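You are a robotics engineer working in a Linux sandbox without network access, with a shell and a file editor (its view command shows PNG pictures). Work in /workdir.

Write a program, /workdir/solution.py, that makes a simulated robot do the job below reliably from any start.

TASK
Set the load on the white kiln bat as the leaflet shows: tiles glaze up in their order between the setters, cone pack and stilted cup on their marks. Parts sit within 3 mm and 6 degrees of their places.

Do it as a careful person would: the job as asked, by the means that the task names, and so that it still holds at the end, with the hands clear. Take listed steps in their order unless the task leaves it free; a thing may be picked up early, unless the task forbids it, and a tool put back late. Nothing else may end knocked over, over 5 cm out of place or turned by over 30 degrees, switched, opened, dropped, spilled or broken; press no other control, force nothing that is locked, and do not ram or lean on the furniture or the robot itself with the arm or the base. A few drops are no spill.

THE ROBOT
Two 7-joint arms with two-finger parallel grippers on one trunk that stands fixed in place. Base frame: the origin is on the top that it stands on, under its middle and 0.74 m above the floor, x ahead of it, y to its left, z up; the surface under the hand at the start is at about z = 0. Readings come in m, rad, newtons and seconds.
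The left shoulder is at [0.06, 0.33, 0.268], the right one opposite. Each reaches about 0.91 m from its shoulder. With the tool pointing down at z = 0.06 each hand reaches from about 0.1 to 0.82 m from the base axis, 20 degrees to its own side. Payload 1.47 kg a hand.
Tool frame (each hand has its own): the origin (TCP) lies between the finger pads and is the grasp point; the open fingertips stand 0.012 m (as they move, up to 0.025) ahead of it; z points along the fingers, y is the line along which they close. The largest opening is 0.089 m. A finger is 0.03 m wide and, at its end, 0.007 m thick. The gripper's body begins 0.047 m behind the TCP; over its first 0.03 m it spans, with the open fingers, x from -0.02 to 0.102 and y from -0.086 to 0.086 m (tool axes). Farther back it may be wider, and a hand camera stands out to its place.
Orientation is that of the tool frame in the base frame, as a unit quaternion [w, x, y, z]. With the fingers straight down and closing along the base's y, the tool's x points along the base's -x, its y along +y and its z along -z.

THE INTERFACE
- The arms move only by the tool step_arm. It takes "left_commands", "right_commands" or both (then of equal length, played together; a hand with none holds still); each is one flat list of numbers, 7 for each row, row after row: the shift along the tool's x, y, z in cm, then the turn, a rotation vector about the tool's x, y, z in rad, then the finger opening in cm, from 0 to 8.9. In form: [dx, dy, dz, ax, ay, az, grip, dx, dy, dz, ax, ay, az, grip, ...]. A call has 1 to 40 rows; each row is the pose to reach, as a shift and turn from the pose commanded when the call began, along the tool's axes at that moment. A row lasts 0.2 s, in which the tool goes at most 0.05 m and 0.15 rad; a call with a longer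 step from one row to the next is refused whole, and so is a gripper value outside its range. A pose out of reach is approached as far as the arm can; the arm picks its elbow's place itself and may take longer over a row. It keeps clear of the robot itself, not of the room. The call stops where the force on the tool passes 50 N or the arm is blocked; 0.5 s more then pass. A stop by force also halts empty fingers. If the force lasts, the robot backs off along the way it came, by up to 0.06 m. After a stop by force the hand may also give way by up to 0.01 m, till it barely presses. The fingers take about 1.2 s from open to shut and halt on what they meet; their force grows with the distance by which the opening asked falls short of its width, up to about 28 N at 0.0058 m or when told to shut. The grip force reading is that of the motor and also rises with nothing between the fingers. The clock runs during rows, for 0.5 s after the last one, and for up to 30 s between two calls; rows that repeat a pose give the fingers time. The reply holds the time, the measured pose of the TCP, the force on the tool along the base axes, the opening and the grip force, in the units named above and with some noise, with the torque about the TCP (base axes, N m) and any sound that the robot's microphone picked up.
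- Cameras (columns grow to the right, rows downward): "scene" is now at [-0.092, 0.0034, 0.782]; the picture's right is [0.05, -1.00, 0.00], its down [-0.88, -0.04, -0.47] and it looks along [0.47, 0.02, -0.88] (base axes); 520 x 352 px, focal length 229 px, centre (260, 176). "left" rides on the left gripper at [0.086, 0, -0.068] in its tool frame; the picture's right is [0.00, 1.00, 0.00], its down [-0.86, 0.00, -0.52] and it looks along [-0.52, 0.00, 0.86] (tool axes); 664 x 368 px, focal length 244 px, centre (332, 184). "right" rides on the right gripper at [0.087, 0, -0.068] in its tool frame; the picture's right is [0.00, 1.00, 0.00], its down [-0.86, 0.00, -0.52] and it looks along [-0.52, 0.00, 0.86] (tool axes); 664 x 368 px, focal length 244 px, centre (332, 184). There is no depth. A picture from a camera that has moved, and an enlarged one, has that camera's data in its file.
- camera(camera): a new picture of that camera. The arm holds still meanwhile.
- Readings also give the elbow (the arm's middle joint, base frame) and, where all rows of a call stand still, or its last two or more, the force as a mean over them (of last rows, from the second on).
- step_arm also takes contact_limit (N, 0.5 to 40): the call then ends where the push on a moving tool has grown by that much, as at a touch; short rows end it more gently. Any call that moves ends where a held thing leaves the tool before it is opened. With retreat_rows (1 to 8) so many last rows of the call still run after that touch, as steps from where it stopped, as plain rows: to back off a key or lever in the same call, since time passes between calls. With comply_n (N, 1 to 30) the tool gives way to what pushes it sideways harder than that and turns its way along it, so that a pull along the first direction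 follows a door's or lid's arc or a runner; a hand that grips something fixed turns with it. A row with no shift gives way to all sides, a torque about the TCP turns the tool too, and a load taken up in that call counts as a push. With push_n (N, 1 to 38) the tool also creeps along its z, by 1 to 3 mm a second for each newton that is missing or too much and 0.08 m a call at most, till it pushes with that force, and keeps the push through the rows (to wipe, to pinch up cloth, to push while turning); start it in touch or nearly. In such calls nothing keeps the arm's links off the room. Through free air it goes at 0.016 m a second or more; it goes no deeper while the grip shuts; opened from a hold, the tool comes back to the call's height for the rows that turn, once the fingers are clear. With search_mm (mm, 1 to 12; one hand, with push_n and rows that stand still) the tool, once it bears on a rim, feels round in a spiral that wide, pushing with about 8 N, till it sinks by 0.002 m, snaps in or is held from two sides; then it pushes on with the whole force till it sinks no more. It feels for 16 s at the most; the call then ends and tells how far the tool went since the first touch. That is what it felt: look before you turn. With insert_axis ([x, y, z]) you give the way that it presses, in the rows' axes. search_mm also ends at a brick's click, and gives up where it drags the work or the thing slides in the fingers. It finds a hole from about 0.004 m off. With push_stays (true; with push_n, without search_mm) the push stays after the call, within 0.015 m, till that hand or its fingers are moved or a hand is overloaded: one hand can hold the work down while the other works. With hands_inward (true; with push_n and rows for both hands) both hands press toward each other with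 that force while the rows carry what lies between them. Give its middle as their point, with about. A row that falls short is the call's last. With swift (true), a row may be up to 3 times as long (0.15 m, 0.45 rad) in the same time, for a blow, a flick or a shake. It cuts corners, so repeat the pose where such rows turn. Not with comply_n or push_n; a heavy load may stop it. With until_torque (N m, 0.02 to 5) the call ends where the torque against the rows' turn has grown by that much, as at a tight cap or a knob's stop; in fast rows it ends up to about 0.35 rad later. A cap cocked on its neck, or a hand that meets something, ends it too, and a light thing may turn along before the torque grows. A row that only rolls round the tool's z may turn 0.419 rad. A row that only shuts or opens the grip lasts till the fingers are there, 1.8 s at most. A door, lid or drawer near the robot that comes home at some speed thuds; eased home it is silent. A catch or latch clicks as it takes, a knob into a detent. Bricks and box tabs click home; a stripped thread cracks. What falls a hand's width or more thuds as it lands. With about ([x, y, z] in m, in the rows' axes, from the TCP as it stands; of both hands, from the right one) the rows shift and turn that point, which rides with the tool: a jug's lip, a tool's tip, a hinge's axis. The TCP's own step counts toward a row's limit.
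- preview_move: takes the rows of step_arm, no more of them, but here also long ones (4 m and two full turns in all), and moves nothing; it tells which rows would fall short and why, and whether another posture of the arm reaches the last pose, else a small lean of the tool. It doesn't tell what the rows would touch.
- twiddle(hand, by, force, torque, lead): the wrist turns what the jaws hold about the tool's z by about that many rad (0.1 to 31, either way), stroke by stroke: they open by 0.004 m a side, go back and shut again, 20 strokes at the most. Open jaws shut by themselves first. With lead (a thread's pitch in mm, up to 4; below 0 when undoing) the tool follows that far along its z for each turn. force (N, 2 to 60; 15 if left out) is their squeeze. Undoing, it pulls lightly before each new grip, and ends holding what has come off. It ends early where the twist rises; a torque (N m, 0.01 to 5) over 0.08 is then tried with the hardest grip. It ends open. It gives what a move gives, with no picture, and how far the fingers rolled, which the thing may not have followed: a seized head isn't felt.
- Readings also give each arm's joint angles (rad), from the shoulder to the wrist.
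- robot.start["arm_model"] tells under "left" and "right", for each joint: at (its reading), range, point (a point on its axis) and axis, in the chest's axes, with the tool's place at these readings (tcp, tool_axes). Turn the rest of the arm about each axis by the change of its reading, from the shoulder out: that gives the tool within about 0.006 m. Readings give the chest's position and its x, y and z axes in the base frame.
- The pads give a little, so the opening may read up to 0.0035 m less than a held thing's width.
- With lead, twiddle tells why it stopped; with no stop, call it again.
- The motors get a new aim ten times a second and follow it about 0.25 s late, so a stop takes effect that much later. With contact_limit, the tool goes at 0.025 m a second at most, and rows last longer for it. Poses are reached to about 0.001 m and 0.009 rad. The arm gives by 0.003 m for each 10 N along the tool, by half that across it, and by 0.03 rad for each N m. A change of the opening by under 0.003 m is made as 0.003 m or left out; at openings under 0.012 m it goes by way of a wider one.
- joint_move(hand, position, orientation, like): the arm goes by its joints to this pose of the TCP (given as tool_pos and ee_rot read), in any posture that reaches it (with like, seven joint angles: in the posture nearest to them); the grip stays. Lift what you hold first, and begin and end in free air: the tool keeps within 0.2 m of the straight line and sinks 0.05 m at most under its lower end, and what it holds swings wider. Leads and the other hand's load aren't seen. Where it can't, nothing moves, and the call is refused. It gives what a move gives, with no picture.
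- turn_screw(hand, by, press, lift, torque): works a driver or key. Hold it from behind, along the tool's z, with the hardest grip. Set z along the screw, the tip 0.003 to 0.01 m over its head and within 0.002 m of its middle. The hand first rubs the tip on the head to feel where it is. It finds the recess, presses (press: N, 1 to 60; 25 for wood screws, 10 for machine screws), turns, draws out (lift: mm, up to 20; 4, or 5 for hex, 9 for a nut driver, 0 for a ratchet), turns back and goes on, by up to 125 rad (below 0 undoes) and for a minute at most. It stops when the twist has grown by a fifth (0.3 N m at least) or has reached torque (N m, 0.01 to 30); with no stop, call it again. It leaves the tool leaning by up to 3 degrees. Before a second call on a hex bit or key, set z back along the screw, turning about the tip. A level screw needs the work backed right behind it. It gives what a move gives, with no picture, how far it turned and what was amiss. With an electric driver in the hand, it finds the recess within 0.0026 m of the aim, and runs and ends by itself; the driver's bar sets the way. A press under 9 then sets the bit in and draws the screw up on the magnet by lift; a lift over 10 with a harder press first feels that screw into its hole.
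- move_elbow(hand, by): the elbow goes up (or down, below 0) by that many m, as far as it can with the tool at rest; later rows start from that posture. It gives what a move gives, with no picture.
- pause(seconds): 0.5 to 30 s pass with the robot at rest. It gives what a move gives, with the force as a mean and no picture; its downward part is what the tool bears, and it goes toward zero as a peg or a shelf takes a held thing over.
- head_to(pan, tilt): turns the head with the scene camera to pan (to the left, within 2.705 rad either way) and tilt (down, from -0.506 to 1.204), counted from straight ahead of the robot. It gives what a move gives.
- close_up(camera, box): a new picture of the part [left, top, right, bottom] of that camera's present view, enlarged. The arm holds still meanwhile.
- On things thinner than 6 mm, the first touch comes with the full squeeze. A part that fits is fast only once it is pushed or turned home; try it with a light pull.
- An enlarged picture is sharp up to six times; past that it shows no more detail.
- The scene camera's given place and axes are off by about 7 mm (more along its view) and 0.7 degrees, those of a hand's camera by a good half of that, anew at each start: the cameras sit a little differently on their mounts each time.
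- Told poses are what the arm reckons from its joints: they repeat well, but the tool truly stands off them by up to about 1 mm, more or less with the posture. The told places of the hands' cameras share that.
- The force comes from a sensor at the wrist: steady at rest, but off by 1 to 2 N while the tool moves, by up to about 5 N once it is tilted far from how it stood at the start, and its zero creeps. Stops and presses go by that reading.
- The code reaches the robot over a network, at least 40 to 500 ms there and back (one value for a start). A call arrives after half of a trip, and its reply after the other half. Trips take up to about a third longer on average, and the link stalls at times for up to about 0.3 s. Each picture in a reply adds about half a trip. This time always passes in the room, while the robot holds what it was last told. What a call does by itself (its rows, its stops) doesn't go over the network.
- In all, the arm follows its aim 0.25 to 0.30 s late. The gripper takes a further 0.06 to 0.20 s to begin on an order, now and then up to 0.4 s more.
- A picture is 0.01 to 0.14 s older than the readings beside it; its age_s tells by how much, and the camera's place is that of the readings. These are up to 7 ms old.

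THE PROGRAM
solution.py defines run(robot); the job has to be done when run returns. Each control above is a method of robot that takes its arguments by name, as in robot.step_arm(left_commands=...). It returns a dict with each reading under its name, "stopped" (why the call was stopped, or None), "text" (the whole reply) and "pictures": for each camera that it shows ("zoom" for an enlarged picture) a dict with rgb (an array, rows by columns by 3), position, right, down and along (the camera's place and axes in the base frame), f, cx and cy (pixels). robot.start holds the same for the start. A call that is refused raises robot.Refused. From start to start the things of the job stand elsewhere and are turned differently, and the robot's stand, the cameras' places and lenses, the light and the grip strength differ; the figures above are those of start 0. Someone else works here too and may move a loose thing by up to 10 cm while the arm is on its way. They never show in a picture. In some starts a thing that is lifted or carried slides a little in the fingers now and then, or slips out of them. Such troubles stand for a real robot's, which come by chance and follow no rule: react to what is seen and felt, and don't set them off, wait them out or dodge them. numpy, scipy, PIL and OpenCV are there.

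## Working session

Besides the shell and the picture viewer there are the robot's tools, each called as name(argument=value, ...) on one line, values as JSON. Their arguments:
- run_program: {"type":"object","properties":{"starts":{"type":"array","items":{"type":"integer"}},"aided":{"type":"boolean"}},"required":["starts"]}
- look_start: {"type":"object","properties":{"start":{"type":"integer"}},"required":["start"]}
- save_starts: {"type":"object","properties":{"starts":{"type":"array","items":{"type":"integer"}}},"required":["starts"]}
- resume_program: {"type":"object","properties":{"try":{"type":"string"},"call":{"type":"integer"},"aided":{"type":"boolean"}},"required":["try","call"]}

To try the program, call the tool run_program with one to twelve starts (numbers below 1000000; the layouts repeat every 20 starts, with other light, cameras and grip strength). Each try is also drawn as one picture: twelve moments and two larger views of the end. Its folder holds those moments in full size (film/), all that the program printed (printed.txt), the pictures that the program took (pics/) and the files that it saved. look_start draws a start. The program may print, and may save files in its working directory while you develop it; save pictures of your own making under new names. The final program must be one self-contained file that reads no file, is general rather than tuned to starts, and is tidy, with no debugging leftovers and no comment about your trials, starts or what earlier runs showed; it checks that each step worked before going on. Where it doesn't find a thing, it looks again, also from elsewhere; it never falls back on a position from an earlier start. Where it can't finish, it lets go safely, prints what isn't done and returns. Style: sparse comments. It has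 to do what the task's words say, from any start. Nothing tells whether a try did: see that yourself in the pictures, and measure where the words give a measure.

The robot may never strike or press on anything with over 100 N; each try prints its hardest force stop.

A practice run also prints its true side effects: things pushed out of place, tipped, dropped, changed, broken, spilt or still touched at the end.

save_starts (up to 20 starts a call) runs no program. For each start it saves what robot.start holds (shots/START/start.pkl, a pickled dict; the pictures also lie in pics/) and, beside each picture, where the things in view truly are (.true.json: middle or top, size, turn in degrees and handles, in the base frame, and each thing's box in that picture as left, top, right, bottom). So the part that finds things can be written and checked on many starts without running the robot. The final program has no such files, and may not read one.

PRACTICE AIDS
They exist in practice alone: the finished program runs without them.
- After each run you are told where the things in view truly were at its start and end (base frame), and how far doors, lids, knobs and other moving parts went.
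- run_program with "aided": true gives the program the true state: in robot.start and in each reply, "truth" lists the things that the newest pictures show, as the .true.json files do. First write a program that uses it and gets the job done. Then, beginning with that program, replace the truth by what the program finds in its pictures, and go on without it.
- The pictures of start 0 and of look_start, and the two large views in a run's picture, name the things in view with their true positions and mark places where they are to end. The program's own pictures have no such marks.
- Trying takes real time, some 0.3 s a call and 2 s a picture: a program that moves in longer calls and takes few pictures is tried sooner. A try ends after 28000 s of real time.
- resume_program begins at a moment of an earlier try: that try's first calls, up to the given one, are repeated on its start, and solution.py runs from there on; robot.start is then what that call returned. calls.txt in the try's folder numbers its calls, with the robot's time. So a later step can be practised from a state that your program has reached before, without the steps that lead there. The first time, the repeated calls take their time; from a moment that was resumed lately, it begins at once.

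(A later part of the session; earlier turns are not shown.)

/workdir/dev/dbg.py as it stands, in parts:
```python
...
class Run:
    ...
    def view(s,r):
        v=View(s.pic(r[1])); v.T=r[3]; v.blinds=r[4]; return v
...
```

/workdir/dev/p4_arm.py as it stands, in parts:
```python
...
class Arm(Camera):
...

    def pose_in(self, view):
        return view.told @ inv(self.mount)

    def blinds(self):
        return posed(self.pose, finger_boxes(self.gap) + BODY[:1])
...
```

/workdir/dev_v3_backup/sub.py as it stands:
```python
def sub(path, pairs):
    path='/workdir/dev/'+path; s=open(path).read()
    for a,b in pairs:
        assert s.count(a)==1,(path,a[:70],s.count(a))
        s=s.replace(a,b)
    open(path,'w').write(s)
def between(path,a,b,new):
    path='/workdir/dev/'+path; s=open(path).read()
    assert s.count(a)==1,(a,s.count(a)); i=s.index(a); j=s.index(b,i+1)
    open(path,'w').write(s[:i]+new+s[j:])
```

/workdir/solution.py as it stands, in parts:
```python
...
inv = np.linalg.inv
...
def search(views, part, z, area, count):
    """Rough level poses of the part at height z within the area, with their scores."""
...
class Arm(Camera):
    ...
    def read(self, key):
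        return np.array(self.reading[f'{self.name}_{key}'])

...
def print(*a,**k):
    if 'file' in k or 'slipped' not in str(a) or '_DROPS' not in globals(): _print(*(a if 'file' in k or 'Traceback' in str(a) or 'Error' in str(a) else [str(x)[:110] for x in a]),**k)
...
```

```bash
cd /workdir && sed -n 401,800p dev/p5_job.py
```

```text
        around = [b for t in self.others(thing) for b in t.boxes] + self.leaflet_boxes()
        for pose in poses:
            floor = apply(pose, thing.part.cloud)[:, 2].min() + MM
            boxes = [(B, half) for B, half in around if B[2, 3] + abs(B[2, :3]) @ half > floor]
            for turn in thing.part.turns():
                tool = pose @ turn @ grasp.pose
                slant = tilt_of(tool @ POINT_DOWN)
                for spare, cost in ((16 * MM, 0), (9 * MM, 3)) if slant < 1.1 else ():
                    hand = apply(tool, hand_cloud(grasp.width + spare))
                    room = clearance(hand, boxes) if hand[:, 2].min() > floor else 0
                    if room > 1.5 * MM:
                        cost += (max(10 * MM - room, 0) / (4 * MM)) ** 2 + 6 * slant + 4 * slant ** 3
                        found.append(Station(pose, turn, tool, grasp.width + spare, cost))
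                        break
        return found

    def choices(self, thing, start, goals, grasps):
        """The grasps that have room at the start, each with its stations there and at the goals."""
        starts = [(grasp, self.stations(thing, [start], grasp)) for grasp in grasps]
        return [(grasp, picks, self.stations(thing, goals, grasp)) for grasp, picks in starts if picks]

    def effort(self, arm, station):
        setbacks = sum(cost for a, T, cost in self.setbacks if a is arm and apart(T, station.tool) < 0.02
                       and norm(rotvec(inv(T) @ station.tool)) < 0.15)
        return station.cost + strain(arm, station.tool) + setbacks

    def easiest(self, choices):
        """The easiest plan among the choices, or None."""
        plans = []
        for (grasp, picks, puts), arm in itertools.product(choices, self.arms):
            ends = [(put, arm.polar(put.tool), self.effort(arm, put)) for put in puts]
            for pick in picks:
                a = arm.polar(pick.tool)
                cost = grasp.cost + self.effort(arm, pick) + 0.5 * arm.parked + 0.3 * abs(a - arm.polar(arm.pose))[2]
                plans += [Plan(cost + more + 0.4 * abs((b - a)[1:].sum()), arm, grasp, pick, put)
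                          for put, b, more in ends]
        return min((p for p in plans if p.cost < 45), key=lambda p: p.cost, default=None)

    def reachable_plan(self, thing, choices):
        """The easiest plan whose whole way the arm can follow, or None."""
        for _ in range(24):
            plan = self.easiest(choices)
            if not plan:
                break
            arm, pick, put = plan.arm, plan.pick.tool, plan.put.tool
            self.use(arm)
            arm.opening = plan.pick.opening
            above, hover = lifted(pick, standoff(thing.part)), lifted(put, HOVER)
            reached = arm.legs_in_reach([self.route(arm, arm.pose, above), line(above, pick, 0.01),
                                         self.route(arm, pick, hover, Load(thing, plan)), line(hover, put, 0.01)])
            if reached == 4:
                return plan
            self.setbacks += [(arm, pick, (20, 20, 3, 0)[reached]), (arm, put, (0, 0, 8, 20)[reached])]
        return None

    def spots(self, thing, stance=FACE_UP):
        """Free places on the board and the bat at which the thing could be put down."""
        part, bounds = thing.part, [t.bounds for t in self.others(thing)]
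        pins = part.rest[-1] - BOARD_TOP
        places = [levelled(T, BOARD_TOP) for T in self.vacated] + [self.bat.pose @ frame((CUP_AT[0] * MM, 0, 0))]
        if abs(thing.pose[2, 3] - part.rest[-1]) < MM and tilt_of(thing.pose) < DEG:
            places.append(levelled(thing.pose, BOARD_TOP))
        yaws = np.arange(0, 2 * np.pi / (1 if stance is ON_EDGE else part.fold or 12), np.pi / 4)
        spots = [T @ flat(0, 0, pins, yaw) @ stance for T in places for yaw in yaws]
        return [T for T in spots if rise_needed(apply(lifted(T, 12 * MM), part.cloud), bounds, 8 * MM) == 0
                and (apart(T, thing.pose) > 0.02 or part.turn(inv(T) @ thing.pose) > 0.2)]

    def in_the_way(self, thing, goal):
        cloud = apply(goal, thing.part.cloud)
        return [t for t in self.loose() if t is not thing and clearance(cloud, t.boxes) < 3 * MM]

    # ------------------------------------------------------------ handling

    def approach(self, thing, goals, wide=False):
        """Brings a hand over the thing and finds it exactly; gives the plan, or None if there is none."""
        for _ in range(4):
            plan = self.reachable_plan(thing, self.choices(thing, thing.pose, goals, grasps(thing.part, wide)))
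            if not plan:
                return None
            arm, tool = plan.arm, plan.pick.tool
            self.travel(arm, lifted(tool, standoff(thing.part)))
            self.refresh(arm.whole(), self.loose())
            if apart(thing.pose, plan.pick.pose) < 0.03:
                self.measure(arm, thing)
            again = self.easiest(self.choices(thing, thing.pose, [plan.put.pose], [plan.grasp]))
            if again and again.arm is arm and alike(tool, again.pick.tool, 0.015, 0.2):
                return again
        raise Mishap(f'the {thing.part.name} does not keep still')

    def pick(self, thing, plan):
        arm, part, grasp, tool = plan.arm, thing.part, plan.grasp, plan.pick.tool
        thing.pose = thing.pose @ plan.pick.turn
        level = tilt_of(thing.pose) < DEG
        along_pads = np.array([0, 0, 1]) - tool[:3, 1] * tool[2, 1]
        above = frame(along_pads * (arm.pose[2, 3] - tool[2, 3]) / along_pads[2]) @ tool
        self.setbacks.append((arm, tool, 6))
        arm.opening = plan.pick.opening
        self.expect(arm, arm.play(line(arm.pose, above, 5 * MM) + line(above, tool, 5 * MM) + [tool], contact_limit=5))
        arm.jaws(grasp.width - 8 * MM)
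        if abs(arm.gap - grasp.width) > 4 * MM:
            raise Mishap(f'the fingers did not close on the {part.name}')
        view = arm.around(thing.corners)
        T, quality = fit(view, part, thing.pose, LEVEL if level else grasp.slide)
        if quality < 0.35 or apart(T, thing.pose) > 8 * MM:
            raise Mishap(f'the {part.name} does not sit rightly in the fingers')
        self.setbacks.pop()
        on_board = level and abs(T[2, 3] - part.rest[-1]) < MM and part not in TILES.values()
        if on_board and all(apart(T, place) > 0.03 for place in self.vacated):
            self.vacated.append(T)
        thing.pose, thing.seat = T, None
        self.load = Load(thing, plan)
        self.load.grip, self.load.bias = inv(T) @ arm.pose, inv(fit(view, part, T, grasp.slide)[0]) @ T
        self.expect(arm, arm.move(lifted(arm.pose, 0.02), 8 * MM))

    def regauge(self):
        """Measures again how the load sits in the fingers, as it may have slid."""
        load = self.load
        arm, part, grasp, T = load.arm, load.part, load.grasp, load.pose
        view = arm.around(apply(T, part.corners))
        free, quality = fit(view, part, T, grasp.slide)
        if quality < 0.7:
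            pads = arm.pose @ frame((0, 0, tip_reach(grasp.width) - 8 * MM))
            guesses = [pads @ frame((x, 0, z), rot((0, a, 0))) @ inv(pads) @ T
                       for x in (-6 * MM, 0, 6 * MM) for z in (0, 6 * MM) for a in (-0.2, 0, 0.2)]
            free, quality = best([(free, quality)] + [fit(view, part, guess, grasp.slide) for guess in guesses])
        if quality > 0.4:
            free = free @ load.bias
            sagged, _ = fit(view, part, lifted(T, free[2, 3] - T[2, 3]), grasp.sag)
            load.grip = inv(sagged if alike(sagged, free, 2 * MM, 2 * DEG) else free) @ arm.pose
        load.thing.pose = load.pose

    def sight_place(self, view, step):
        """Where the step's part has to go, from its support as this picture shows it."""
        below = [s.thing for s in self.steps if s.part is SETTER and s.done and step.place[0, 3] < 0][-1:]
        for support in below:
            T, quality = fit(view, SETTER, support.pose, blinds=self.load.thing.boxes)
            if quality > SURE:
                self.move_bat(levelled(T @ inv(support.seat), BAT_TOP))
                off = inv(support.seat) @ step.place
                shift = np.clip(off[:2, 3], -0.6 * MM, 0.6 * MM)
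                turn = np.clip(wrap(yaw_of(off), np.pi), -0.4 * DEG, 0.4 * DEG)
                return T @ flat(*shift, TIER, yaw_of(off) - wrap(yaw_of(off), np.pi) + turn)
        T = self.sight_bat(view)
        if T is None:
            raise Mishap('the bat is not where it was')
        self.move_bat(T)
        return T @ step.place

    def lower(self, goal):
        """Lowers the load till it touches; gives how far above the goal that was."""
        arm, tool = self.load.arm, goal @ self.load.grip

        def touches(height, step, limit):
            stopped = arm.move(lifted(tool, height), step, contact_limit=limit)
            self.expect(arm, stopped == SHORT and stopped)
            return bool(stopped)

        height = np.inf
        for _ in range(1 if touches(12 * MM, 5 * MM, 4) else 2):
            if height > 1.8 * MM and touches(-6 * MM, 2 * MM, 3):
                height = arm.pose[2, 3] - tool[2, 3]
        return height

    def release(self, opening):
        load, self.load = self.load, None
        load.thing.pose = load.pose
        load.arm.jaws(opening)
        self.expect(load.arm, load.arm.rise(standoff(load.part)))

    def put(self, plan, step=None):
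        arm, load, goal, turn = plan.arm, self.load, plan.put.pose, plan.put.turn
        slacks = iter([1.8 * MM] * 2 if step else [])
        for _ in range(7):
            hover = lifted(goal @ turn @ load.grip, HOVER)
            self.travel(arm, hover)
            self.regauge()
            if step:
                goal = self.sight_place(arm.whole(), step)
            if not alike(hover, lifted(goal @ turn @ load.grip, HOVER), 4 * MM, 3 * DEG):
                continue
            if self.lower(goal @ turn) < next(slacks, 5 * MM):
                self.release(plan.put.opening)
                load.thing.pose = goal @ turn
                return
            self.expect(arm, arm.move(lifted(arm.pose, 0.02), 8 * MM))
        self.setbacks.append((arm, plan.put.tool, 6))
        raise Mishap(f'the {load.part.name} does not settle on its place')

    def set_aside(self, thing, spots):
        """Takes the thing to one of the spots; tells whether a hand could."""
        plan = spots and self.approach(thing, spots, wide=True)
        if plan:
            self.pick(thing, plan)
            self.put(plan)
            self.measure(plan.arm, thing)
        return bool(plan)

    def drag(self, thing):
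        """Draws a part that no grasp fits off its support with the shut fingertips, or lays it on its back."""
        cloud = apply(thing.pose, thing.part.cloud)
        boxes = [b for t in self.others(thing) for b in t.boxes] + self.leaflet_boxes()
        touch = cloud.mean(0)
        touch[2] = cloud[norm(cloud[:, :2] - touch[:2], axis=1) < 14 * MM, 2].max()
        downhill = np.arctan2(thing.pose[1, 2], thing.pose[0, 2]) + np.pi * (tilt_of(thing.pose) > 75 * DEG)
        options = []
        for aside, heading in itertools.product(np.arange(-3, 5) * np.pi / 4, np.arange(12) * np.pi / 6):
            way = frame(0.03 * np.array([np.cos(downhill + aside), np.sin(downhill + aside), 0]))
            tool = hand_pose(*touch, heading) @ frame((0, 0, -tip_reach(0)))
            room = min(clearance(apply(T, hand_cloud(0)), boxes) for T in (tool, way @ tool))
            blocked = max(5 * MM - clearance(apply(lifted(way, 6 * MM), cloud), boxes), 0) / MM
            station = Station(thing.pose, way, tool, 0, blocked + 8 * np.sin(tilt_of(thing.pose)) * abs(aside))
            options += [(arm, station) for arm in self.arms if room > 2 * MM]
        arm, station = min(options, key=lambda option: self.effort(*option), default=(None, None))
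        would_topple = thing.part in (CONES, CUP) and tilt_of(thing.pose) < ASLANT
        if arm and self.effort(arm, station) < 45 and not would_topple:
            self.use(arm)
            self.setbacks.append((arm, station.tool, 6))
            arm.opening = 0
            self.travel(arm, lifted(station.tool, 0.03))
            arm.jaws(0)
            arm.move(lifted(station.tool, -0.01), 3 * MM, contact_limit=2.5)
            arm.move(station.turn @ arm.pose, 4 * MM, push_n=3)
            arm.rise(0.05)
        self.forget(thing)
        raise Mishap(f'no hand can take the {thing.part.name} as it lies')

    def right(self, thing):
        """Takes a fallen thing to a free spot; a tile that lies face down is first stood on its edge."""
        upright = self.spots(thing)
        if self.set_aside(thing, upright):
            return
        if thing.part.underside:
            on_edge = [spot for spot in self.spots(thing, ON_EDGE)
                       if self.easiest(self.choices(thing, spot, upright, grasps(thing.part, True)))]
            if self.set_aside(thing, on_edge) or self.set_aside(thing, self.spots(thing, FACE_DOWN)):
                return
        self.drag(thing)

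    def make_way(self, step, goal):
        """Moves what blocks the goal, else the thing itself or a neighbour, so that the step becomes possible."""
        def gap(other):
            return min(apart(other.pose, thing.pose), apart(other.pose, goal)) - other.part.radius - thing.part.radius

        def helps(other, spot):
            if other is thing:
                return self.easiest(self.choices(thing, spot, [goal], grasps(thing.part)))
            return gap(Thing(other.part, spot)) > 0.05

        thing, later = step.thing, [s.thing for s in self.steps[self.steps.index(step):] if s.done]
        neighbours = sorted((t for t in self.loose() + later[-1:] if t is not thing and gap(t) < 0.03), key=gap)
        for other in self.in_the_way(thing, goal) or [thing] + neighbours:
            if self.set_aside(other, [spot for spot in self.spots(other) if helps(other, spot)]):
                return
        self.setbacks = []
        self.drag((self.in_the_way(thing, goal) + [thing])[0])

    def inspect(self, arm, steps):
        """Measures the steps' parts on the bat; a step is done only if its part is within the tolerance."""
        view = arm.whole()
        T = self.sight_bat(view)
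        if T is not None:
            self.move_bat(T)
        self.refresh(view, [t for t in self.loose() if all(t is not step.thing for step in steps)])
        for step in steps:
            self.measure(arm, step.thing)
            seat = inv(self.bat.pose) @ step.thing.pose
            step.thing.seat = seat if step.accepts(seat) else None
            if not step.done:
                step.misses += 1
                distance, angle = step.error(seat)
                print(f'The {step.part.name} sits {distance / MM:.1f} mm and {angle / DEG:.1f} degrees off.')

    def attempt(self, step):
        if not self.loose(step.part):
            step.searches += 1
            if step.searches > 2:
                raise Stuck(f'the {step.part.name} is nowhere to be seen')
            self.last_seen[step.part] = None
            raise Mishap(f'the {step.part.name} was not found')
        goal = self.bat.pose @ step.place
        thing = step.thing = step.thing or min(self.loose(step.part), key=lambda t: apart(t.pose, goal))
        plan = not self.in_the_way(thing, goal) and self.approach(thing, [goal])
        if not plan:
            self.make_way(step, goal)
            return
        if not step.accepts(inv(self.bat.pose) @ thing.pose):
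            self.pick(thing, plan)
            self.put(plan, step)
        self.inspect(plan.arm, [step])
        plan.arm.raise_elbow()

    def review(self):
        """Checks the set parts that nothing covers."""
        uppermost = {tuple(step.place[:2, 3]): step for step in self.steps if step.done}
        arm = uppermost and self.view_over(self.bat.pose @ frame((0.02, 0, 0)), 0.24)
        if arm:
            self.inspect(arm, list(uppermost.values()))
        self.doubtful = False

    def advance(self, steps):
        """Does the next thing that these steps need; tells whether they are all done."""
        for part, spot in list(self.last_seen.items()):
            self.find_again(part, spot)
            del self.last_seen[part]
        if self.doubtful:
            for thing in filter(self.is_astray, self.loose()):
                self.right(thing)
                return False
            self.review()
        for step in [step for step in steps if not step.done][:1]:
            self.attempt(step)
        return all(step.done for step in steps)

    def put_back(self):
        """Puts the load down where it was taken, or else on a free spot."""
        load, arm = self.load, self.load.arm
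        if arm.cramped:
            arm.unwind()
        unfit = apart(load.origin, self.bat.pose) < 0.1 or tilt_of(load.origin) > DEG
        ends = [Station(load.origin, np.eye(4), load.origin @ load.grip, 0, 12 * unfit - 2)]
        ends += self.stations(load.thing, self.spots(load.thing), load.grasp)
        end = min(ends, key=lambda station: self.effort(arm, station))
        self.travel(arm, lifted(end.pose @ end.turn @ load.grip, 0.015))
        self.lower(end.pose @ end.turn)
        self.release(load.grasp.width + 12 * MM)

    def recover(self):
        """Empties the hand and takes it up, clear of the work."""
        if self.load:
            self.put_back()
        for arm in self.arms:
            if not arm.parked:
                if arm.opening < arm.gap - MM or self.last_seen:
                    arm.jaws(min(arm.gap + 14 * MM, OPEN))
                if arm.pose[2, 3] < 0.2:
                    arm.rise(0.06)
                if arm.cramped:
                    self.park(arm)

    def clear_hands(self):
        if self.load:
            self.put_back()
        for arm in self.arms:
            self.park(arm)
        return True

    def persist(self, name, action, *args):
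        """Repeats the action, clearing up after each mishap, until it tells that it is done."""
        self.setbacks, tidy = [], True
        for _ in range(14):
            try:
                if not tidy:
                    self.recover()
                tidy = True
                if action(*args):
                    return
            except (Mishap, self.robot.Refused) as mishap:
                print(f'At the {name}: {mishap}.')
                tidy = False
        raise Stuck(f'gave up on the {name}')

    def do(self):
        self.persist('start', self.clear_hands)
        self.steps = steps_for(self.find_bat_and_leaflet())
        for arm in self.arms:
            self.persist(f'{arm.name} camera', self.calibrate, arm)
        self.persist('survey', self.survey)
        for count, step in enumerate(self.steps, 1):
            self.persist(step.part.name, self.advance, self.steps[:count])
        self.doubtful = True
        self.persist('last check', self.advance, self.steps)

    def finish(self):
        self.persist('clearing of the hands', self.clear_hands)


def run(robot):
    job = Job(robot)
    for task in (job.do, job.finish):
        try:
            task()
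        except Exception as trouble:
            print(f'Stopped: {trouble}.')
    undone = [step.part.name for step in job.steps if not step.done] if job.steps else ['the whole load']
    if job.doubtful:
        undone.append('the last check')
    print(f'Not done: {", ".join(undone)}.' if undone else 'The load is set.')
```

```bash
cd /workdir && cp -r dev dev_v4_backup && ./build.sh final && python3 - <<'E'
import ast,re,collections
src=open('solution.py').read()
t=ast.parse(src)
names=collections.Counter(re.findall(r'[A-Za-z_][A-Za-z_0-9]*',src))
defs=set()
for n in ast.walk(t):
    if isinstance(n,(ast.FunctionDef,ast.ClassDef)): defs.add(n.name)
    elif isinstance(n,ast.Name) and isinstance(n.ctx,ast.Store): defs.add(n.id)
    elif isinstance(n,ast.Attribute) and isinstance(n.ctx,ast.Store): defs.add(n.attr)
    elif isinstance(n,ast.arg): defs.add(n.arg)
    elif isinstance(n,(ast.Import,ast.ImportFrom)):
        for a in n.names: defs.add(a.asname or a.name)
print('once only:',[d for d in defs if names[d]<2])
# unused locals / args per function
for f in ast.walk(t):
    if isinstance(f,ast.FunctionDef):
        st={n.id for n in ast.walk(f) if isinstance(n,ast.Name) and isinstance(n.ctx,ast.Store)}|{a.arg for a in f.args.args}
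        ld={n.id for n in ast.walk(f) if isinstance(n,ast.Name) and isinstance(n.ctx,ast.Load)}
        u=st-ld-{'_','self'}
        if u: print(f.name,u)
print(max(len(l) for l in src.splitlines()))
print([l for l in src.splitlines() if re.search(r'open\(|pickle|truth|imwrite|trial|debug',l)])
E
grep -n -B3 -A2 '^# ------' solution.py | head -60; grep -c '#' solution.py; cat dev/rep.sh; cat dev/drops.sh; cat dev/x_drop.py
```

```text
1647 solution.py
once only: ['pose_in', 'run']
119
[]
15-norm = np.linalg.norm
16-
17-
18:# ---------------------------------------------------------------- geometry
19-
20-def rot(v):
--
146-    return out
147-
148-
149:# ---------------------------------------------------------------- the things
150-
151-BOARD_TOP = 12 * MM
--
314-    return np.vstack([surface(finger_boxes(gap), 8 * MM), surface(BODY, 12 * MM)])
315-
316-
317:# ---------------------------------------------------------------- vision
318-
319-LEVEL = np.array([0.02, 0.02, 1e-5, 1e-5, 1e-5, 0.5])
--
636-    return T[0, 3] - reach, T[0, 3] + reach, T[1, 3] - reach, T[1, 3] + reach
637-
638-
639:# ---------------------------------------------------------------- the leaflet
640-
641-LEAN = 30 * DEG
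--
665-    return reading
666-
667-
668:# ---------------------------------------------------------------- the robot
669-
670-POINT_DOWN = frame(R=np.diag([1.0, -1.0, -1.0]))
--
858-    return twist(result.x[:6]), flat(*result.x[6:]), abs(result.fun).max()
859-
860-
861:# ---------------------------------------------------------------- the job
862-
863-HOVER = 35 * MM
20
#!/bin/bash
cd /workdir; for d in $(ls -d runs/$1_start* | sort -t t -k3 -n); do echo "== $d $(grep SEAT $d/log.txt | grep -oE 'err [0-9.]+mm' | cut -c5-7 | tr '\n' ' ')"; grep -E "NEWPOS|PREVIEW|ELBOW|REFUSED|SOUND|\] +! attempt|< lower False|< refresh.*\+[0-9][0-9]|> detour|fell short" $d/log.txt | cut -c1-${2:-170}; done
#!/bin/bash
cd /workdir; for d in $(ls -d runs/$1_start* | sort -t t -k3 -n); do echo "== $d"; grep -E "< retrace.* t[1-9][0-9]+( |$)|< retrace False|> drag|> make_way|> put_back|\] +! (attempt|review|find_again)|MISS|REFUSED" $d/log.txt | grep -v "slipped" | sed -E -e 's/^\[ *([0-9]+) +[0-9.]+\] */\1 /' -e 's/ t0\.0\)/)/g' -e 's/SEAT[^M]*//' -e 's/\.[0-9]([,) ])/\1/g' -e 's/ cpu.*//' | cut -c1-${2:-130} | head -${3:-14}; done

# ---- development only: lets go of the load on purpose, to exercise the recovery
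_DROPS={}; _WANT=lambda part: 2 if part in (CUP,CONES,STILT) else 1
_travel=Job.travel
def _t(s,arm,goal,roughly=False):
    load=s.load
    if load and load.arm is arm and not roughly and not getattr(load,'tried',0) and not s.doubtful and any(st.thing is load.thing for st in s.steps):
        load.tried=1
        key=(load.part.name,sum(st.done for st in s.steps))
        path=s.route(arm,arm.pose,goal,load)
        if _DROPS.get(key,0)<_WANT(load.part) and len(path)>5:
            _DROPS[key]=_DROPS.get(key,0)+1
            rng=np.random.default_rng(int(_ST['t']*1000))
            k=int(rng.integers(globals().get("_K0",2),max(min(12,len(path)-1),globals().get("_K0",2)+1)))
            arm.play(path[:k]); _say('DROP',load.part.name,_show(load.pose))
            arm.jaws(load.grasp.width+4*MM); arm.jaws(load.grasp.width-8*MM)
            r=s.robot.camera(camera='scene')
            load.thing.pose=load.pose; _say('LANDED',load.part.name,_tr(load.thing),'gap',round(arm.gap*1e3))
            s.check_load()
    return _travel(s,arm,goal,roughly)
Job.travel=_t
```

```bash
cd /workdir/dev && grep -n pose_in *.py | head; python3 - <<'E'
from sub import sub
sub('p4_arm.py',[("""    def pose_in(self, view):
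        return view.told @ inv(self.mount)

""","")])
E
grep -n pose_in p*.py; cd .. && cat dev/p[0-9]_*.py dev/x_log.py dev/x_drop.py > solution.py && python3 -m py_compile solution.py && echo ok
```

```text
p4_arm.py:81:    def pose_in(self, view):
ok
```

run_program(starts=[303,308,312,316], aided=true)

```text
start 303: the program ran to its end; ended at 1179 s after 578 calls; force stops 0; side effects: none; picture: runs/026_start303/film.png
truly, at the start (base frame, m): test kiln bat middle [0.301, 0.021, 0.022], turned -91.0 degrees; blue unfired tile middle [0.439, -0.101, 0.026], turned -91.0 degrees; tile setter middle [0.289, 0.261, 0.035], turned -87.0 degrees; yellow unfired tile middle [0.441, -0.021, 0.026], turned -91.0 degrees; tile setter middle [0.43, 0.31, 0.035], turned 24.0 degrees; green unfired tile middle [0.443, 0.139, 0.026], turned -91.0 degrees; tile setter middle [0.282, -0.219, 0.035], turned -86.0 degrees; pink unfired tile middle [0.442, 0.059, 0.026], turned -91.0 degrees; witness cone pack middle [0.443, -0.171, 0.041], turned -78.0 degrees; three point stilt middle [0.379, -0.185, 0.02], turned -91.0 degrees; teal unfired cup middle [0.424, -0.271, 0.036], turned -91.0 degrees; kiln load leaflet middle [0.625, 0.018, 0.133], turned -92.0 degrees; kiln load ware board middle [0.353, 0.02, 0.01], turned -91.0 degrees; blue towel middle [0.377, 0.491, 0.019], its own corners [[0.434, 0.573, 0.001], [0.484, 0.426, 0.002], [0.388, 0.416, 0.029], [0.263, 0.531, 0.001]], 25% lying open; teal t-shirt middle [0.318, -0.465, 0.035], its own corners (two of the hem, then the upper outer ends) [[0.238, -0.459, 0.002], [0.317, -0.439, 0.001], [0.336, -0.563, 0.001], [0.258, -0.392, 0.003]], the middle of its top edge [0.411, -0.517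, 0.002], 18% lying open
truly, at the end (base frame, m): test kiln bat middle [0.301, 0.021, 0.022], turned -91.0 degrees; blue unfired tile middle [0.302, 0.075, 0.034], turned -91.0 degrees; tile setter middle [0.303, 0.076, 0.045], turned -91.0 degrees; yellow unfired tile middle [0.303, 0.076, 0.07], turned -91.0 degrees; tile setter middle [0.303, 0.075, 0.081], turned -91.0 degrees; green unfired tile middle [0.302, 0.075, 0.106], turned 179.0 degrees; tile setter middle [0.302, 0.076, 0.117], turned -91.0 degrees; pink unfired tile middle [0.302, 0.076, 0.142], turned -91.0 degrees; witness cone pack middle [0.336, -0.047, 0.057], turned -90.0 degrees; three point stilt middle [0.281, -0.047, 0.036], turned -91.0 degrees; teal unfired cup middle [0.277, -0.048, 0.067], turned -98.0 degrees; teal t-shirt middle [0.318, -0.465, 0.035], its own corners (two of the hem, then the upper outer ends) [[0.238, -0.459, 0.002], [0.317, -0.439, 0.001], [0.336, -0.563, 0.001], [0.258, -0.392, 0.003]], the middle of its top edge [0.411, -0.517, 0.002], 18% lying open; blue towel middle [0.377, 0.491, 0.019], its own corners [[0.434, 0.573, 0.001], [0.484, 0.426, 0.002], [0.388, 0.416, 0.029], [0.263, 0.531, 0.001]], 25% lying open; folded teal t-shirt middle [0.155, -0.718, 0.031], turned -89.0 degrees; folded teal t-shirt middle [0.163, -0.713, 0.01], turned -91.0 degrees
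The load is set.
calls 578 sim 1179s real 509s

start 308: the program ran to its end; ended at 1323 s after 625 calls; force stops 0; side effects: none; picture: runs/026_start308/film.png
truly, at the start (base frame, m): test kiln bat middle [0.299, 0.018, 0.022], turned -93.0 degrees; blue unfired tile middle [0.433, -0.108, 0.026], turned -93.0 degrees; tile setter middle [0.294, 0.259, 0.035], turned -89.0 degrees; yellow unfired tile middle [0.437, -0.028, 0.026], turned -93.0 degrees; tile setter middle [0.428, 0.297, 0.035], turned 13.0 degrees; green unfired tile middle [0.444, 0.132, 0.026], turned -93.0 degrees; tile setter middle [0.272, -0.221, 0.035], turned -88.0 degrees; pink unfired tile middle [0.44, 0.052, 0.026], turned -93.0 degrees; witness cone pack middle [0.439, -0.194, 0.041], turned -93.0 degrees; three point stilt middle [0.37, -0.19, 0.02], turned -93.0 degrees; teal unfired cup middle [0.401, -0.291, 0.036], turned 128.0 degrees; kiln load leaflet middle [0.638, 0.015, 0.133], turned -90.0 degrees; kiln load ware board middle [0.351, 0.016, 0.01], turned -93.0 degrees; teal t-shirt middle [0.318, -0.465, 0.035], its own corners (two of the hem, then the upper outer ends) [[0.238, -0.459, 0.002], [0.317, -0.439, 0.001], [0.336, -0.563, 0.001], [0.258, -0.391, 0.003]], the middle of its top edge [0.411, -0.517, 0.002], 18% lying open; blue towel middle [0.377, 0.491, 0.019], its own corners [[0.434, 0.573, 0.001], [0.484, 0.426, 0.002], [0.388, 0.416, 0.029], [0.263, 0.531, 0.001]], 25% lying open
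truly, at the end (base frame, m): test kiln bat middle [0.299, 0.018, 0.022], turned -93.0 degrees; blue unfired tile middle [0.301, 0.073, 0.034], turned -93.0 degrees; tile setter middle [0.301, 0.073, 0.045], turned -93.0 degrees; yellow unfired tile middle [0.302, 0.073, 0.07], turned -93.0 degrees; tile setter middle [0.302, 0.074, 0.081], turned -93.0 degrees; green unfired tile middle [0.302, 0.074, 0.106], turned 87.0 degrees; tile setter middle [0.302, 0.073, 0.117], turned -93.0 degrees; pink unfired tile middle [0.301, 0.074, 0.142], turned -93.0 degrees; witness cone pack middle [0.332, -0.052, 0.057], turned -92.0 degrees; three point stilt middle [0.276, -0.05, 0.036], turned -93.0 degrees; teal unfired cup middle [0.272, -0.049, 0.067], turned 123.0 degrees; teal t-shirt middle [0.318, -0.465, 0.035], its own corners (two of the hem, then the upper outer ends) [[0.238, -0.459, 0.002], [0.317, -0.439, 0.001], [0.336, -0.563, 0.001], [0.258, -0.391, 0.003]], the middle of its top edge [0.411, -0.517, 0.002], 18% lying open; blue towel middle [0.377, 0.491, 0.019], its own corners [[0.434, 0.573, 0.001], [0.484, 0.426, 0.002], [0.388, 0.416, 0.029], [0.263, 0.531, 0.001]], 25% lying open; folded teal t-shirt middle [0.155, -0.718, 0.031], turned -89.0 degrees; folded teal t-shirt middle [0.164, -0.713, 0.01], turned -91.0 degrees
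The load is set.
calls 625 sim 1323s real 598s

start 312: the program ran to its end; ended at 1405 s after 703 calls; force stops 0; side effects: none; picture: runs/026_start312/film.png
truly, at the start (base frame, m): test kiln bat middle [0.258, -0.024, 0.022], turned -88.0 degrees; blue unfired tile middle [0.402, -0.139, 0.026], turned -88.0 degrees; tile setter middle [0.233, 0.215, 0.035], turned -84.0 degrees; yellow unfired tile middle [0.399, -0.059, 0.026], turned -88.0 degrees; tile setter middle [0.374, 0.262, 0.035], turned 165.0 degrees; green unfired tile middle [0.393, 0.101, 0.026], turned -88.0 degrees; tile setter middle [0.25, -0.265, 0.035], turned -83.0 degrees; pink unfired tile middle [0.396, 0.021, 0.026], turned -88.0 degrees; witness cone pack middle [0.415, -0.224, 0.041], turned -88.0 degrees; three point stilt middle [0.346, -0.226, 0.02], turned -88.0 degrees; teal unfired cup middle [0.395, -0.309, 0.036], turned -88.0 degrees; kiln load leaflet middle [0.58, -0.107, 0.133], turned -90.0 degrees; kiln load ware board middle [0.31, -0.022, 0.01], turned -88.0 degrees; teal t-shirt middle [0.268, -0.515, 0.035], its own corners (two of the hem, then the upper outer ends) [[0.188, -0.509, 0.002], [0.267, -0.489, 0.001], [0.286, -0.613, 0.001], [0.208, -0.441, 0.003]], the middle of its top edge [0.361, -0.567, 0.002], 18% lying open; blue towel middle [0.327, 0.441, 0.019], its own corners [[0.384, 0.523, 0.001], [0.434, 0.376, 0.002], [0.338, 0.366, 0.029], [0.213, 0.481, 0.001]], 25% lying open
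truly, at the end (base frame, m): test kiln bat middle [0.258, -0.024, 0.022], turned -88.0 degrees; blue unfired tile middle [0.256, 0.031, 0.034], turned -178.0 degrees; tile setter middle [0.256, 0.031, 0.045], turned -88.0 degrees; yellow unfired tile middle [0.256, 0.031, 0.07], turned -88.0 degrees; tile setter middle [0.256, 0.031, 0.081], turned 92.0 degrees; green unfired tile middle [0.256, 0.031, 0.106], turned -87.0 degrees; tile setter middle [0.255, 0.032, 0.117], turned -88.0 degrees; pink unfired tile middle [0.257, 0.03, 0.142], turned -178.0 degrees; witness cone pack middle [0.296, -0.092, 0.057], turned -89.0 degrees; three point stilt middle [0.234, -0.09, 0.036], turned 32.0 degrees; teal unfired cup middle [0.237, -0.093, 0.067], turned -84.0 degrees; teal t-shirt middle [0.268, -0.515, 0.035], its own corners (two of the hem, then the upper outer ends) [[0.188, -0.509, 0.002], [0.267, -0.489, 0.001], [0.286, -0.613, 0.001], [0.208, -0.441, 0.003]], the middle of its top edge [0.361, -0.567, 0.002], 18% lying open; blue towel middle [0.327, 0.441, 0.019], its own corners [[0.384, 0.523, 0.001], [0.434, 0.376, 0.002], [0.338, 0.366, 0.029], [0.213, 0.481, 0.001]], 25% lying open; folded teal t-shirt middle [0.105, -0.768, 0.031], turned -89.0 degrees; folded teal t-shirt middle [0.114, -0.763, 0.01], turned -91.0 degrees
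At the stilt: the stilt does not settle on its place.
The load is set.
calls 703 sim 1405s real 699s

start 316: the program ran to its end; ended at 1347 s after 655 calls; force stops 0; side effects: none; picture: runs/026_start316/film.png
truly, at the start (base frame, m): test kiln bat middle [0.285, 0.035, 0.022], turned -86.0 degrees; blue unfired tile middle [0.434, -0.074, 0.026], turned -86.0 degrees; tile setter middle [0.247, 0.25, 0.035], turned 136.0 degrees; yellow unfired tile middle [0.428, 0.006, 0.026], turned -86.0 degrees; tile setter middle [0.379, 0.293, 0.035], turned -92.0 degrees; green unfired tile middle [0.415, 0.165, 0.026], turned -86.0 degrees; tile setter middle [0.288, -0.206, 0.035], turned -81.0 degrees; pink unfired tile middle [0.422, 0.085, 0.026], turned -86.0 degrees; witness cone pack middle [0.45, -0.158, 0.041], turned -86.0 degrees; three point stilt middle [0.382, -0.163, 0.02], turned -86.0 degrees; teal unfired cup middle [0.434, -0.245, 0.036], turned -86.0 degrees; kiln load leaflet middle [0.617, 0.026, 0.133], turned -87.0 degrees; kiln load ware board middle [0.337, 0.039, 0.01], turned -86.0 degrees; blue towel middle [0.377, 0.491, 0.019], its own corners [[0.434, 0.573, 0.001], [0.484, 0.426, 0.002], [0.388, 0.416, 0.029], [0.263, 0.531, 0.001]], 25% lying open; teal t-shirt middle [0.318, -0.465, 0.035], its own corners (two of the hem, then the upper outer ends) [[0.238, -0.459, 0.002], [0.317, -0.439, 0.001], [0.336, -0.563, 0.001], [0.258, -0.391, 0.003]], the middle of its top edge [0.411, -0.517, 0.002], 18% lying open
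truly, at the end (base frame, m): test kiln bat middle [0.285, 0.035, 0.022], turned -86.0 degrees; blue unfired tile middle [0.281, 0.09, 0.034], turned -176.0 degrees; tile setter middle [0.281, 0.089, 0.045], turned 95.0 degrees; yellow unfired tile middle [0.282, 0.089, 0.07], turned 5.0 degrees; tile setter middle [0.281, 0.089, 0.081], turned -85.0 degrees; green unfired tile middle [0.281, 0.09, 0.106], turned -85.0 degrees; tile setter middle [0.281, 0.089, 0.117], turned -86.0 degrees; pink unfired tile middle [0.281, 0.089, 0.142], turned -86.0 degrees; witness cone pack middle [0.325, -0.032, 0.057], turned -86.0 degrees; three point stilt middle [0.264, -0.039, 0.036], turned 154.0 degrees; teal unfired cup middle [0.267, -0.036, 0.067], turned -70.0 degrees; teal t-shirt middle [0.318, -0.465, 0.035], its own corners (two of the hem, then the upper outer ends) [[0.238, -0.459, 0.002], [0.317, -0.439, 0.001], [0.336, -0.563, 0.001], [0.258, -0.391, 0.003]], the middle of its top edge [0.411, -0.517, 0.002], 18% lying open; blue towel middle [0.377, 0.491, 0.019], its own corners [[0.434, 0.573, 0.001], [0.484, 0.426, 0.002], [0.388, 0.416, 0.029], [0.263, 0.531, 0.001]], 25% lying open; folded teal t-shirt middle [0.155, -0.718, 0.031], turned -89.0 degrees; folded teal t-shirt middle [0.164, -0.713, 0.01], turned -91.0 degrees
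The stilt sits 2.0 mm and 0.0 degrees off.
The cone pack sits 8.4 mm and 0.0 degrees off.
The load is set.
calls 655 sim 1347s real 616s
```

```bash
cd /workdir && bash dev/drops.sh 026 150 12; ls runs/026_start312 | head -20; grep -n "does not settle" runs/026_start312/log.txt | head -3; cat dev/brief.sh
```

```text
== runs/026_start303
127 < retrace True yellow tile(402,2,16 y-2 t6) TRUE[402, 3, 22] y-93 t11
182 < retrace True setter(397,200,28 y157 t16) TRUE[400, 205, 45] y-22 t16
278 < retrace True setter(302,-148,26 y93 t10) TRUE[303, -151, 43] y-86 t10
468 < retrace True stilt(341,-120,20 y-6 t29) TRUE[344, -125, 26] y-130 t28
== runs/026_start308
47 < retrace True blue tile(394,-45,22 y-91 t27) TRUE[391, -45, 28] y-92 t27
156 < retrace True yellow tile(413,-11,17 y88 t9) TRUE[411, -12, 24] y-92 t16
252 < retrace True green tile(390,68,34 y-2 t26) TRUE[388, 69, 27] y-93 t158
== runs/026_start312
84 < retrace True setter(252,116,25 y95 t10) TRUE[253, 118, 43] y-84 t10
139 < retrace True yellow tile(377,-35,20 y0) TRUE[377, -38, 25] y-89 t17
226 < retrace True green tile(340,90,34 y-86 t28) TRUE[337, 90, 28] y-87 t156
341 < retrace True setter(264,-190,26 y95 t10) TRUE[265, -193, 43] y-85 t10
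529 < retrace True stilt(299,-162,19 y31 t27) TRUE[305, -166, 26] y-92 t28
602 ! attempt Mishap('the stilt does not settle on its place')
602 > put_back
== runs/026_start316
127 < retrace True yellow tile(370,89,33 y-84 t26) TRUE[367, 89, 27] y-85 t158
243 < retrace True green tile(367,136,20 y91 t20) TRUE[369, 136, 26] y-89 t20
492 < inspect  MISS stilt(68,-26,0 y-120) err 2.0mm 0.0deg 
561 < retrace False 
571 < retrace False 
579 < retrace True cup(326,-115,36 y5 t88) TRUE[327, -140, 37] y-6 t87
600 < inspect  MISS cone pack(59,36,0 y0) err 8.4mm 0.0deg SEAT stilt(67,-24,0 y-120) err 0.4mm 0.2deg 
calls.txt
film
film.png
log.txt
pics
printed.txt
rec.pkl
solution.py
758:[602 1210.9] ! attempt Mishap('the stilt does not settle on its place')
#!/bin/bash
# brief.sh RUN FROM TO : log lines between calls, shortened
awk -v a=$2 -v b=$3 '{n=substr($0,2,4)+0; if(n>=a&&n<=b) print}' /workdir/runs/$1/log.txt | grep -vE "${4:-sight_bat|PREVIEW|NEWPOS}" | sed -E -e 's/lag\[[^]]*\]//' -e 's/ +\[[-0-9., ]*\]$//' -e "s/\{'contact_limit': /{/" -e 's/STOP stopped in/STOP/' -e 's/^\[ *([0-9]+) +[0-9.]+\] */\1 /' -e 's/F\[[^]]*\]//' -e 's/ t0\.0\)/)/g' | cut -c1-${5:-150}
```

```bash
cd /workdir && ls runs/025_start201; cat runs/025_start201/printed.txt | head; grep SEAT runs/025_start201/log.txt | cut -c1-220 | head -12; cat lay.txt | head -30 | cut -c1-250
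```

```text
calls.txt
film
film.png
log.txt
pics
printed.txt
rec.pkl
solution.py
The load is set.
calls 205 sim 393s real 211s
[ 44  104.3]   < inspect  SEAT blue tile(-55.1,0.2,0.0 y-179.6 t0.0) err 0.3mm 0.4deg 
[ 61  132.7]   < inspect  SEAT setter(-54.7,0.4,-0.0 y-179.9 t0.0) err 0.5mm 0.1deg 
[ 78  160.1]   < inspect  SEAT yellow tile(-54.5,0.3,36.0 y-179.8 t0.0) err 0.6mm 0.2deg 
[ 96  197.7]   < inspect  SEAT setter(-55.4,0.3,36.0 y0.2 t0.0) err 0.6mm 0.2deg 
[113  225.1]   < inspect  SEAT green tile(-54.6,-0.4,72.0 y-0.2 t0.0) err 0.6mm 0.2deg 
[130  256.0]   < inspect  SEAT setter(-54.4,0.1,72.0 y-0.2 t0.0) err 0.6mm 0.2deg 
[147  284.1]   < inspect  SEAT pink tile(-55.1,0.5,108.0 y0.3 t0.0) err 0.5mm 0.3deg 
[164  313.2]   < inspect  SEAT cone pack(68.0,36.6,-0.0 y0.1 t0.0) err 0.6mm 0.1deg 
[181  342.3]   < inspect  SEAT stilt(68.5,-23.1,-0.0 y-119.7 t0.0) err 1.0mm 0.3deg 
[199  381.7]   < inspect  SEAT cup(67.8,-23.6,15.0 y30.0 t0.0) err 0.5mm 0.0deg 
[204  385.0]   < inspect  SEAT pink tile(-55.1,1.2,108.0 y0.2 t0.0) err 1.2mm 0.2deg SEAT cone pack(67.9,36.8,-0.0 y0.1 t0.0) err 0.8mm 0.1deg SEAT cup(67.9,-23.7,15.0 y30.0 t0.0) err 0.3mm 0.0deg 
--- 0
   test kiln bat [0.257, 0.033, 0.022] [0.25, 0.136, 0.019] -92.0 0 [0.012, 0.031]
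   blue unfired tile [0.393, -0.091, 0.026] [0.05, 0.05, 0.012] -92.0 0 [0.02, 0.032]
   tile setter [0.248, 0.274, 0.035] [0.109, 0.091, 0.045] -88.0 0 [0.012, 0.057]
   yellow unfired tile [0.395, -0.011, 0.026] [0.05, 0.05, 0.012] -92.0 0 [0.02, 0.032]
   tile setter [0.389, 0.292, 0.035] [0.109, 0.091, 0.045] -177.0 0 [0.012, 0.057]
   green unfired tile [0.4, 0.149, 0.026] [0.05, 0.05, 0.012] -92.0 0 [0.02, 0.032]
   tile setter [0.234, -0.206, 0.035] [0.109, 0.091, 0.045] -87.0 0 [0.012, 0.057]
   pink unfired tile [0.398, 0.069, 0.026] [0.05, 0.05, 0.012] -92.0 0 [0.02, 0.032]
   witness cone pack [0.401, -0.176, 0.041] [0.056, 0.022, 0.058] -92.0 0 [0.012, 0.07]
   three point stilt [0.332, -0.174, 0.02] [0.051, 0.044, 0.015] -92.0 0 [0.012, 0.027]
   teal unfired cup [0.375, -0.26, 0.036] [0.054, 0.051, 0.048] -92.0 0 [0.012, 0.06]
   kiln load ware board [0.309, 0.032, 0.01] [0.68, 0.26, 0.02] -92.0 0 [0.0, 0.02]
   kiln load leaflet [0.581, 0.011, 0.133] [0.42, 0.193, 0.265] -89.0 0 [0.0, 0.265]
   teal t-shirt [0.268, -0.465, 0.035] None None None None
--- 1
   test kiln bat [0.249, 0.021, 0.022] [0.25, 0.136, 0.019] -84.0 0 [0.012, 0.031]
   blue unfired tile [0.401, -0.083, 0.026] [0.05, 0.05, 0.012] -84.0 0 [0.02, 0.032]
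   tile setter [0.208, 0.258, 0.035] [0.109, 0.091, 0.045] -80.0 0 [0.012, 0.057]
   yellow unfired tile [0.393, -0.004, 0.026] [0.05, 0.05, 0.012] -84.0 0 [0.02, 0.032]
   tile setter [0.336, 0.282, 0.035] [0.109, 0.091, 0.045] -90.0 0 [0.012, 0.057]
   green unfired tile [0.376, 0.155, 0.026] [0.05, 0.05, 0.012] -84.0 0 [0.02, 0.032]
   tile setter [0.259, -0.219, 0.035] [0.109, 0.091, 0.045] -79.0 0 [0.012, 0.057]
   pink unfired tile [0.384, 0.076, 0.026] [0.05, 0.05, 0.012] -84.0 0 [0.02, 0.032]
   witness cone pack [0.421, -0.167, 0.041] [0.056, 0.022, 0.058] -84.0 0 [0.012, 0.07]
   three point stilt [0.352, -0.174, 0.02] [0.051, 0.044, 0.015] -84.0 0 [0.012, 0.027]
   teal unfired cup [0.407, -0.254, 0.036] [0.054, 0.051, 0.048] -84.0 0 [0.012, 0.06]
   kiln load leaflet [0.59, 0.046, 0.133] [0.42, 0.193, 0.265] -91.0 0 [0.0, 0.265]
   kiln load ware board [0.301, 0.027, 0.01] [0.68, 0.26, 0.02] -84.0 0 [0.0, 0.02]
   teal t-shirt [0.268, -0.465, 0.035] None None None None
```

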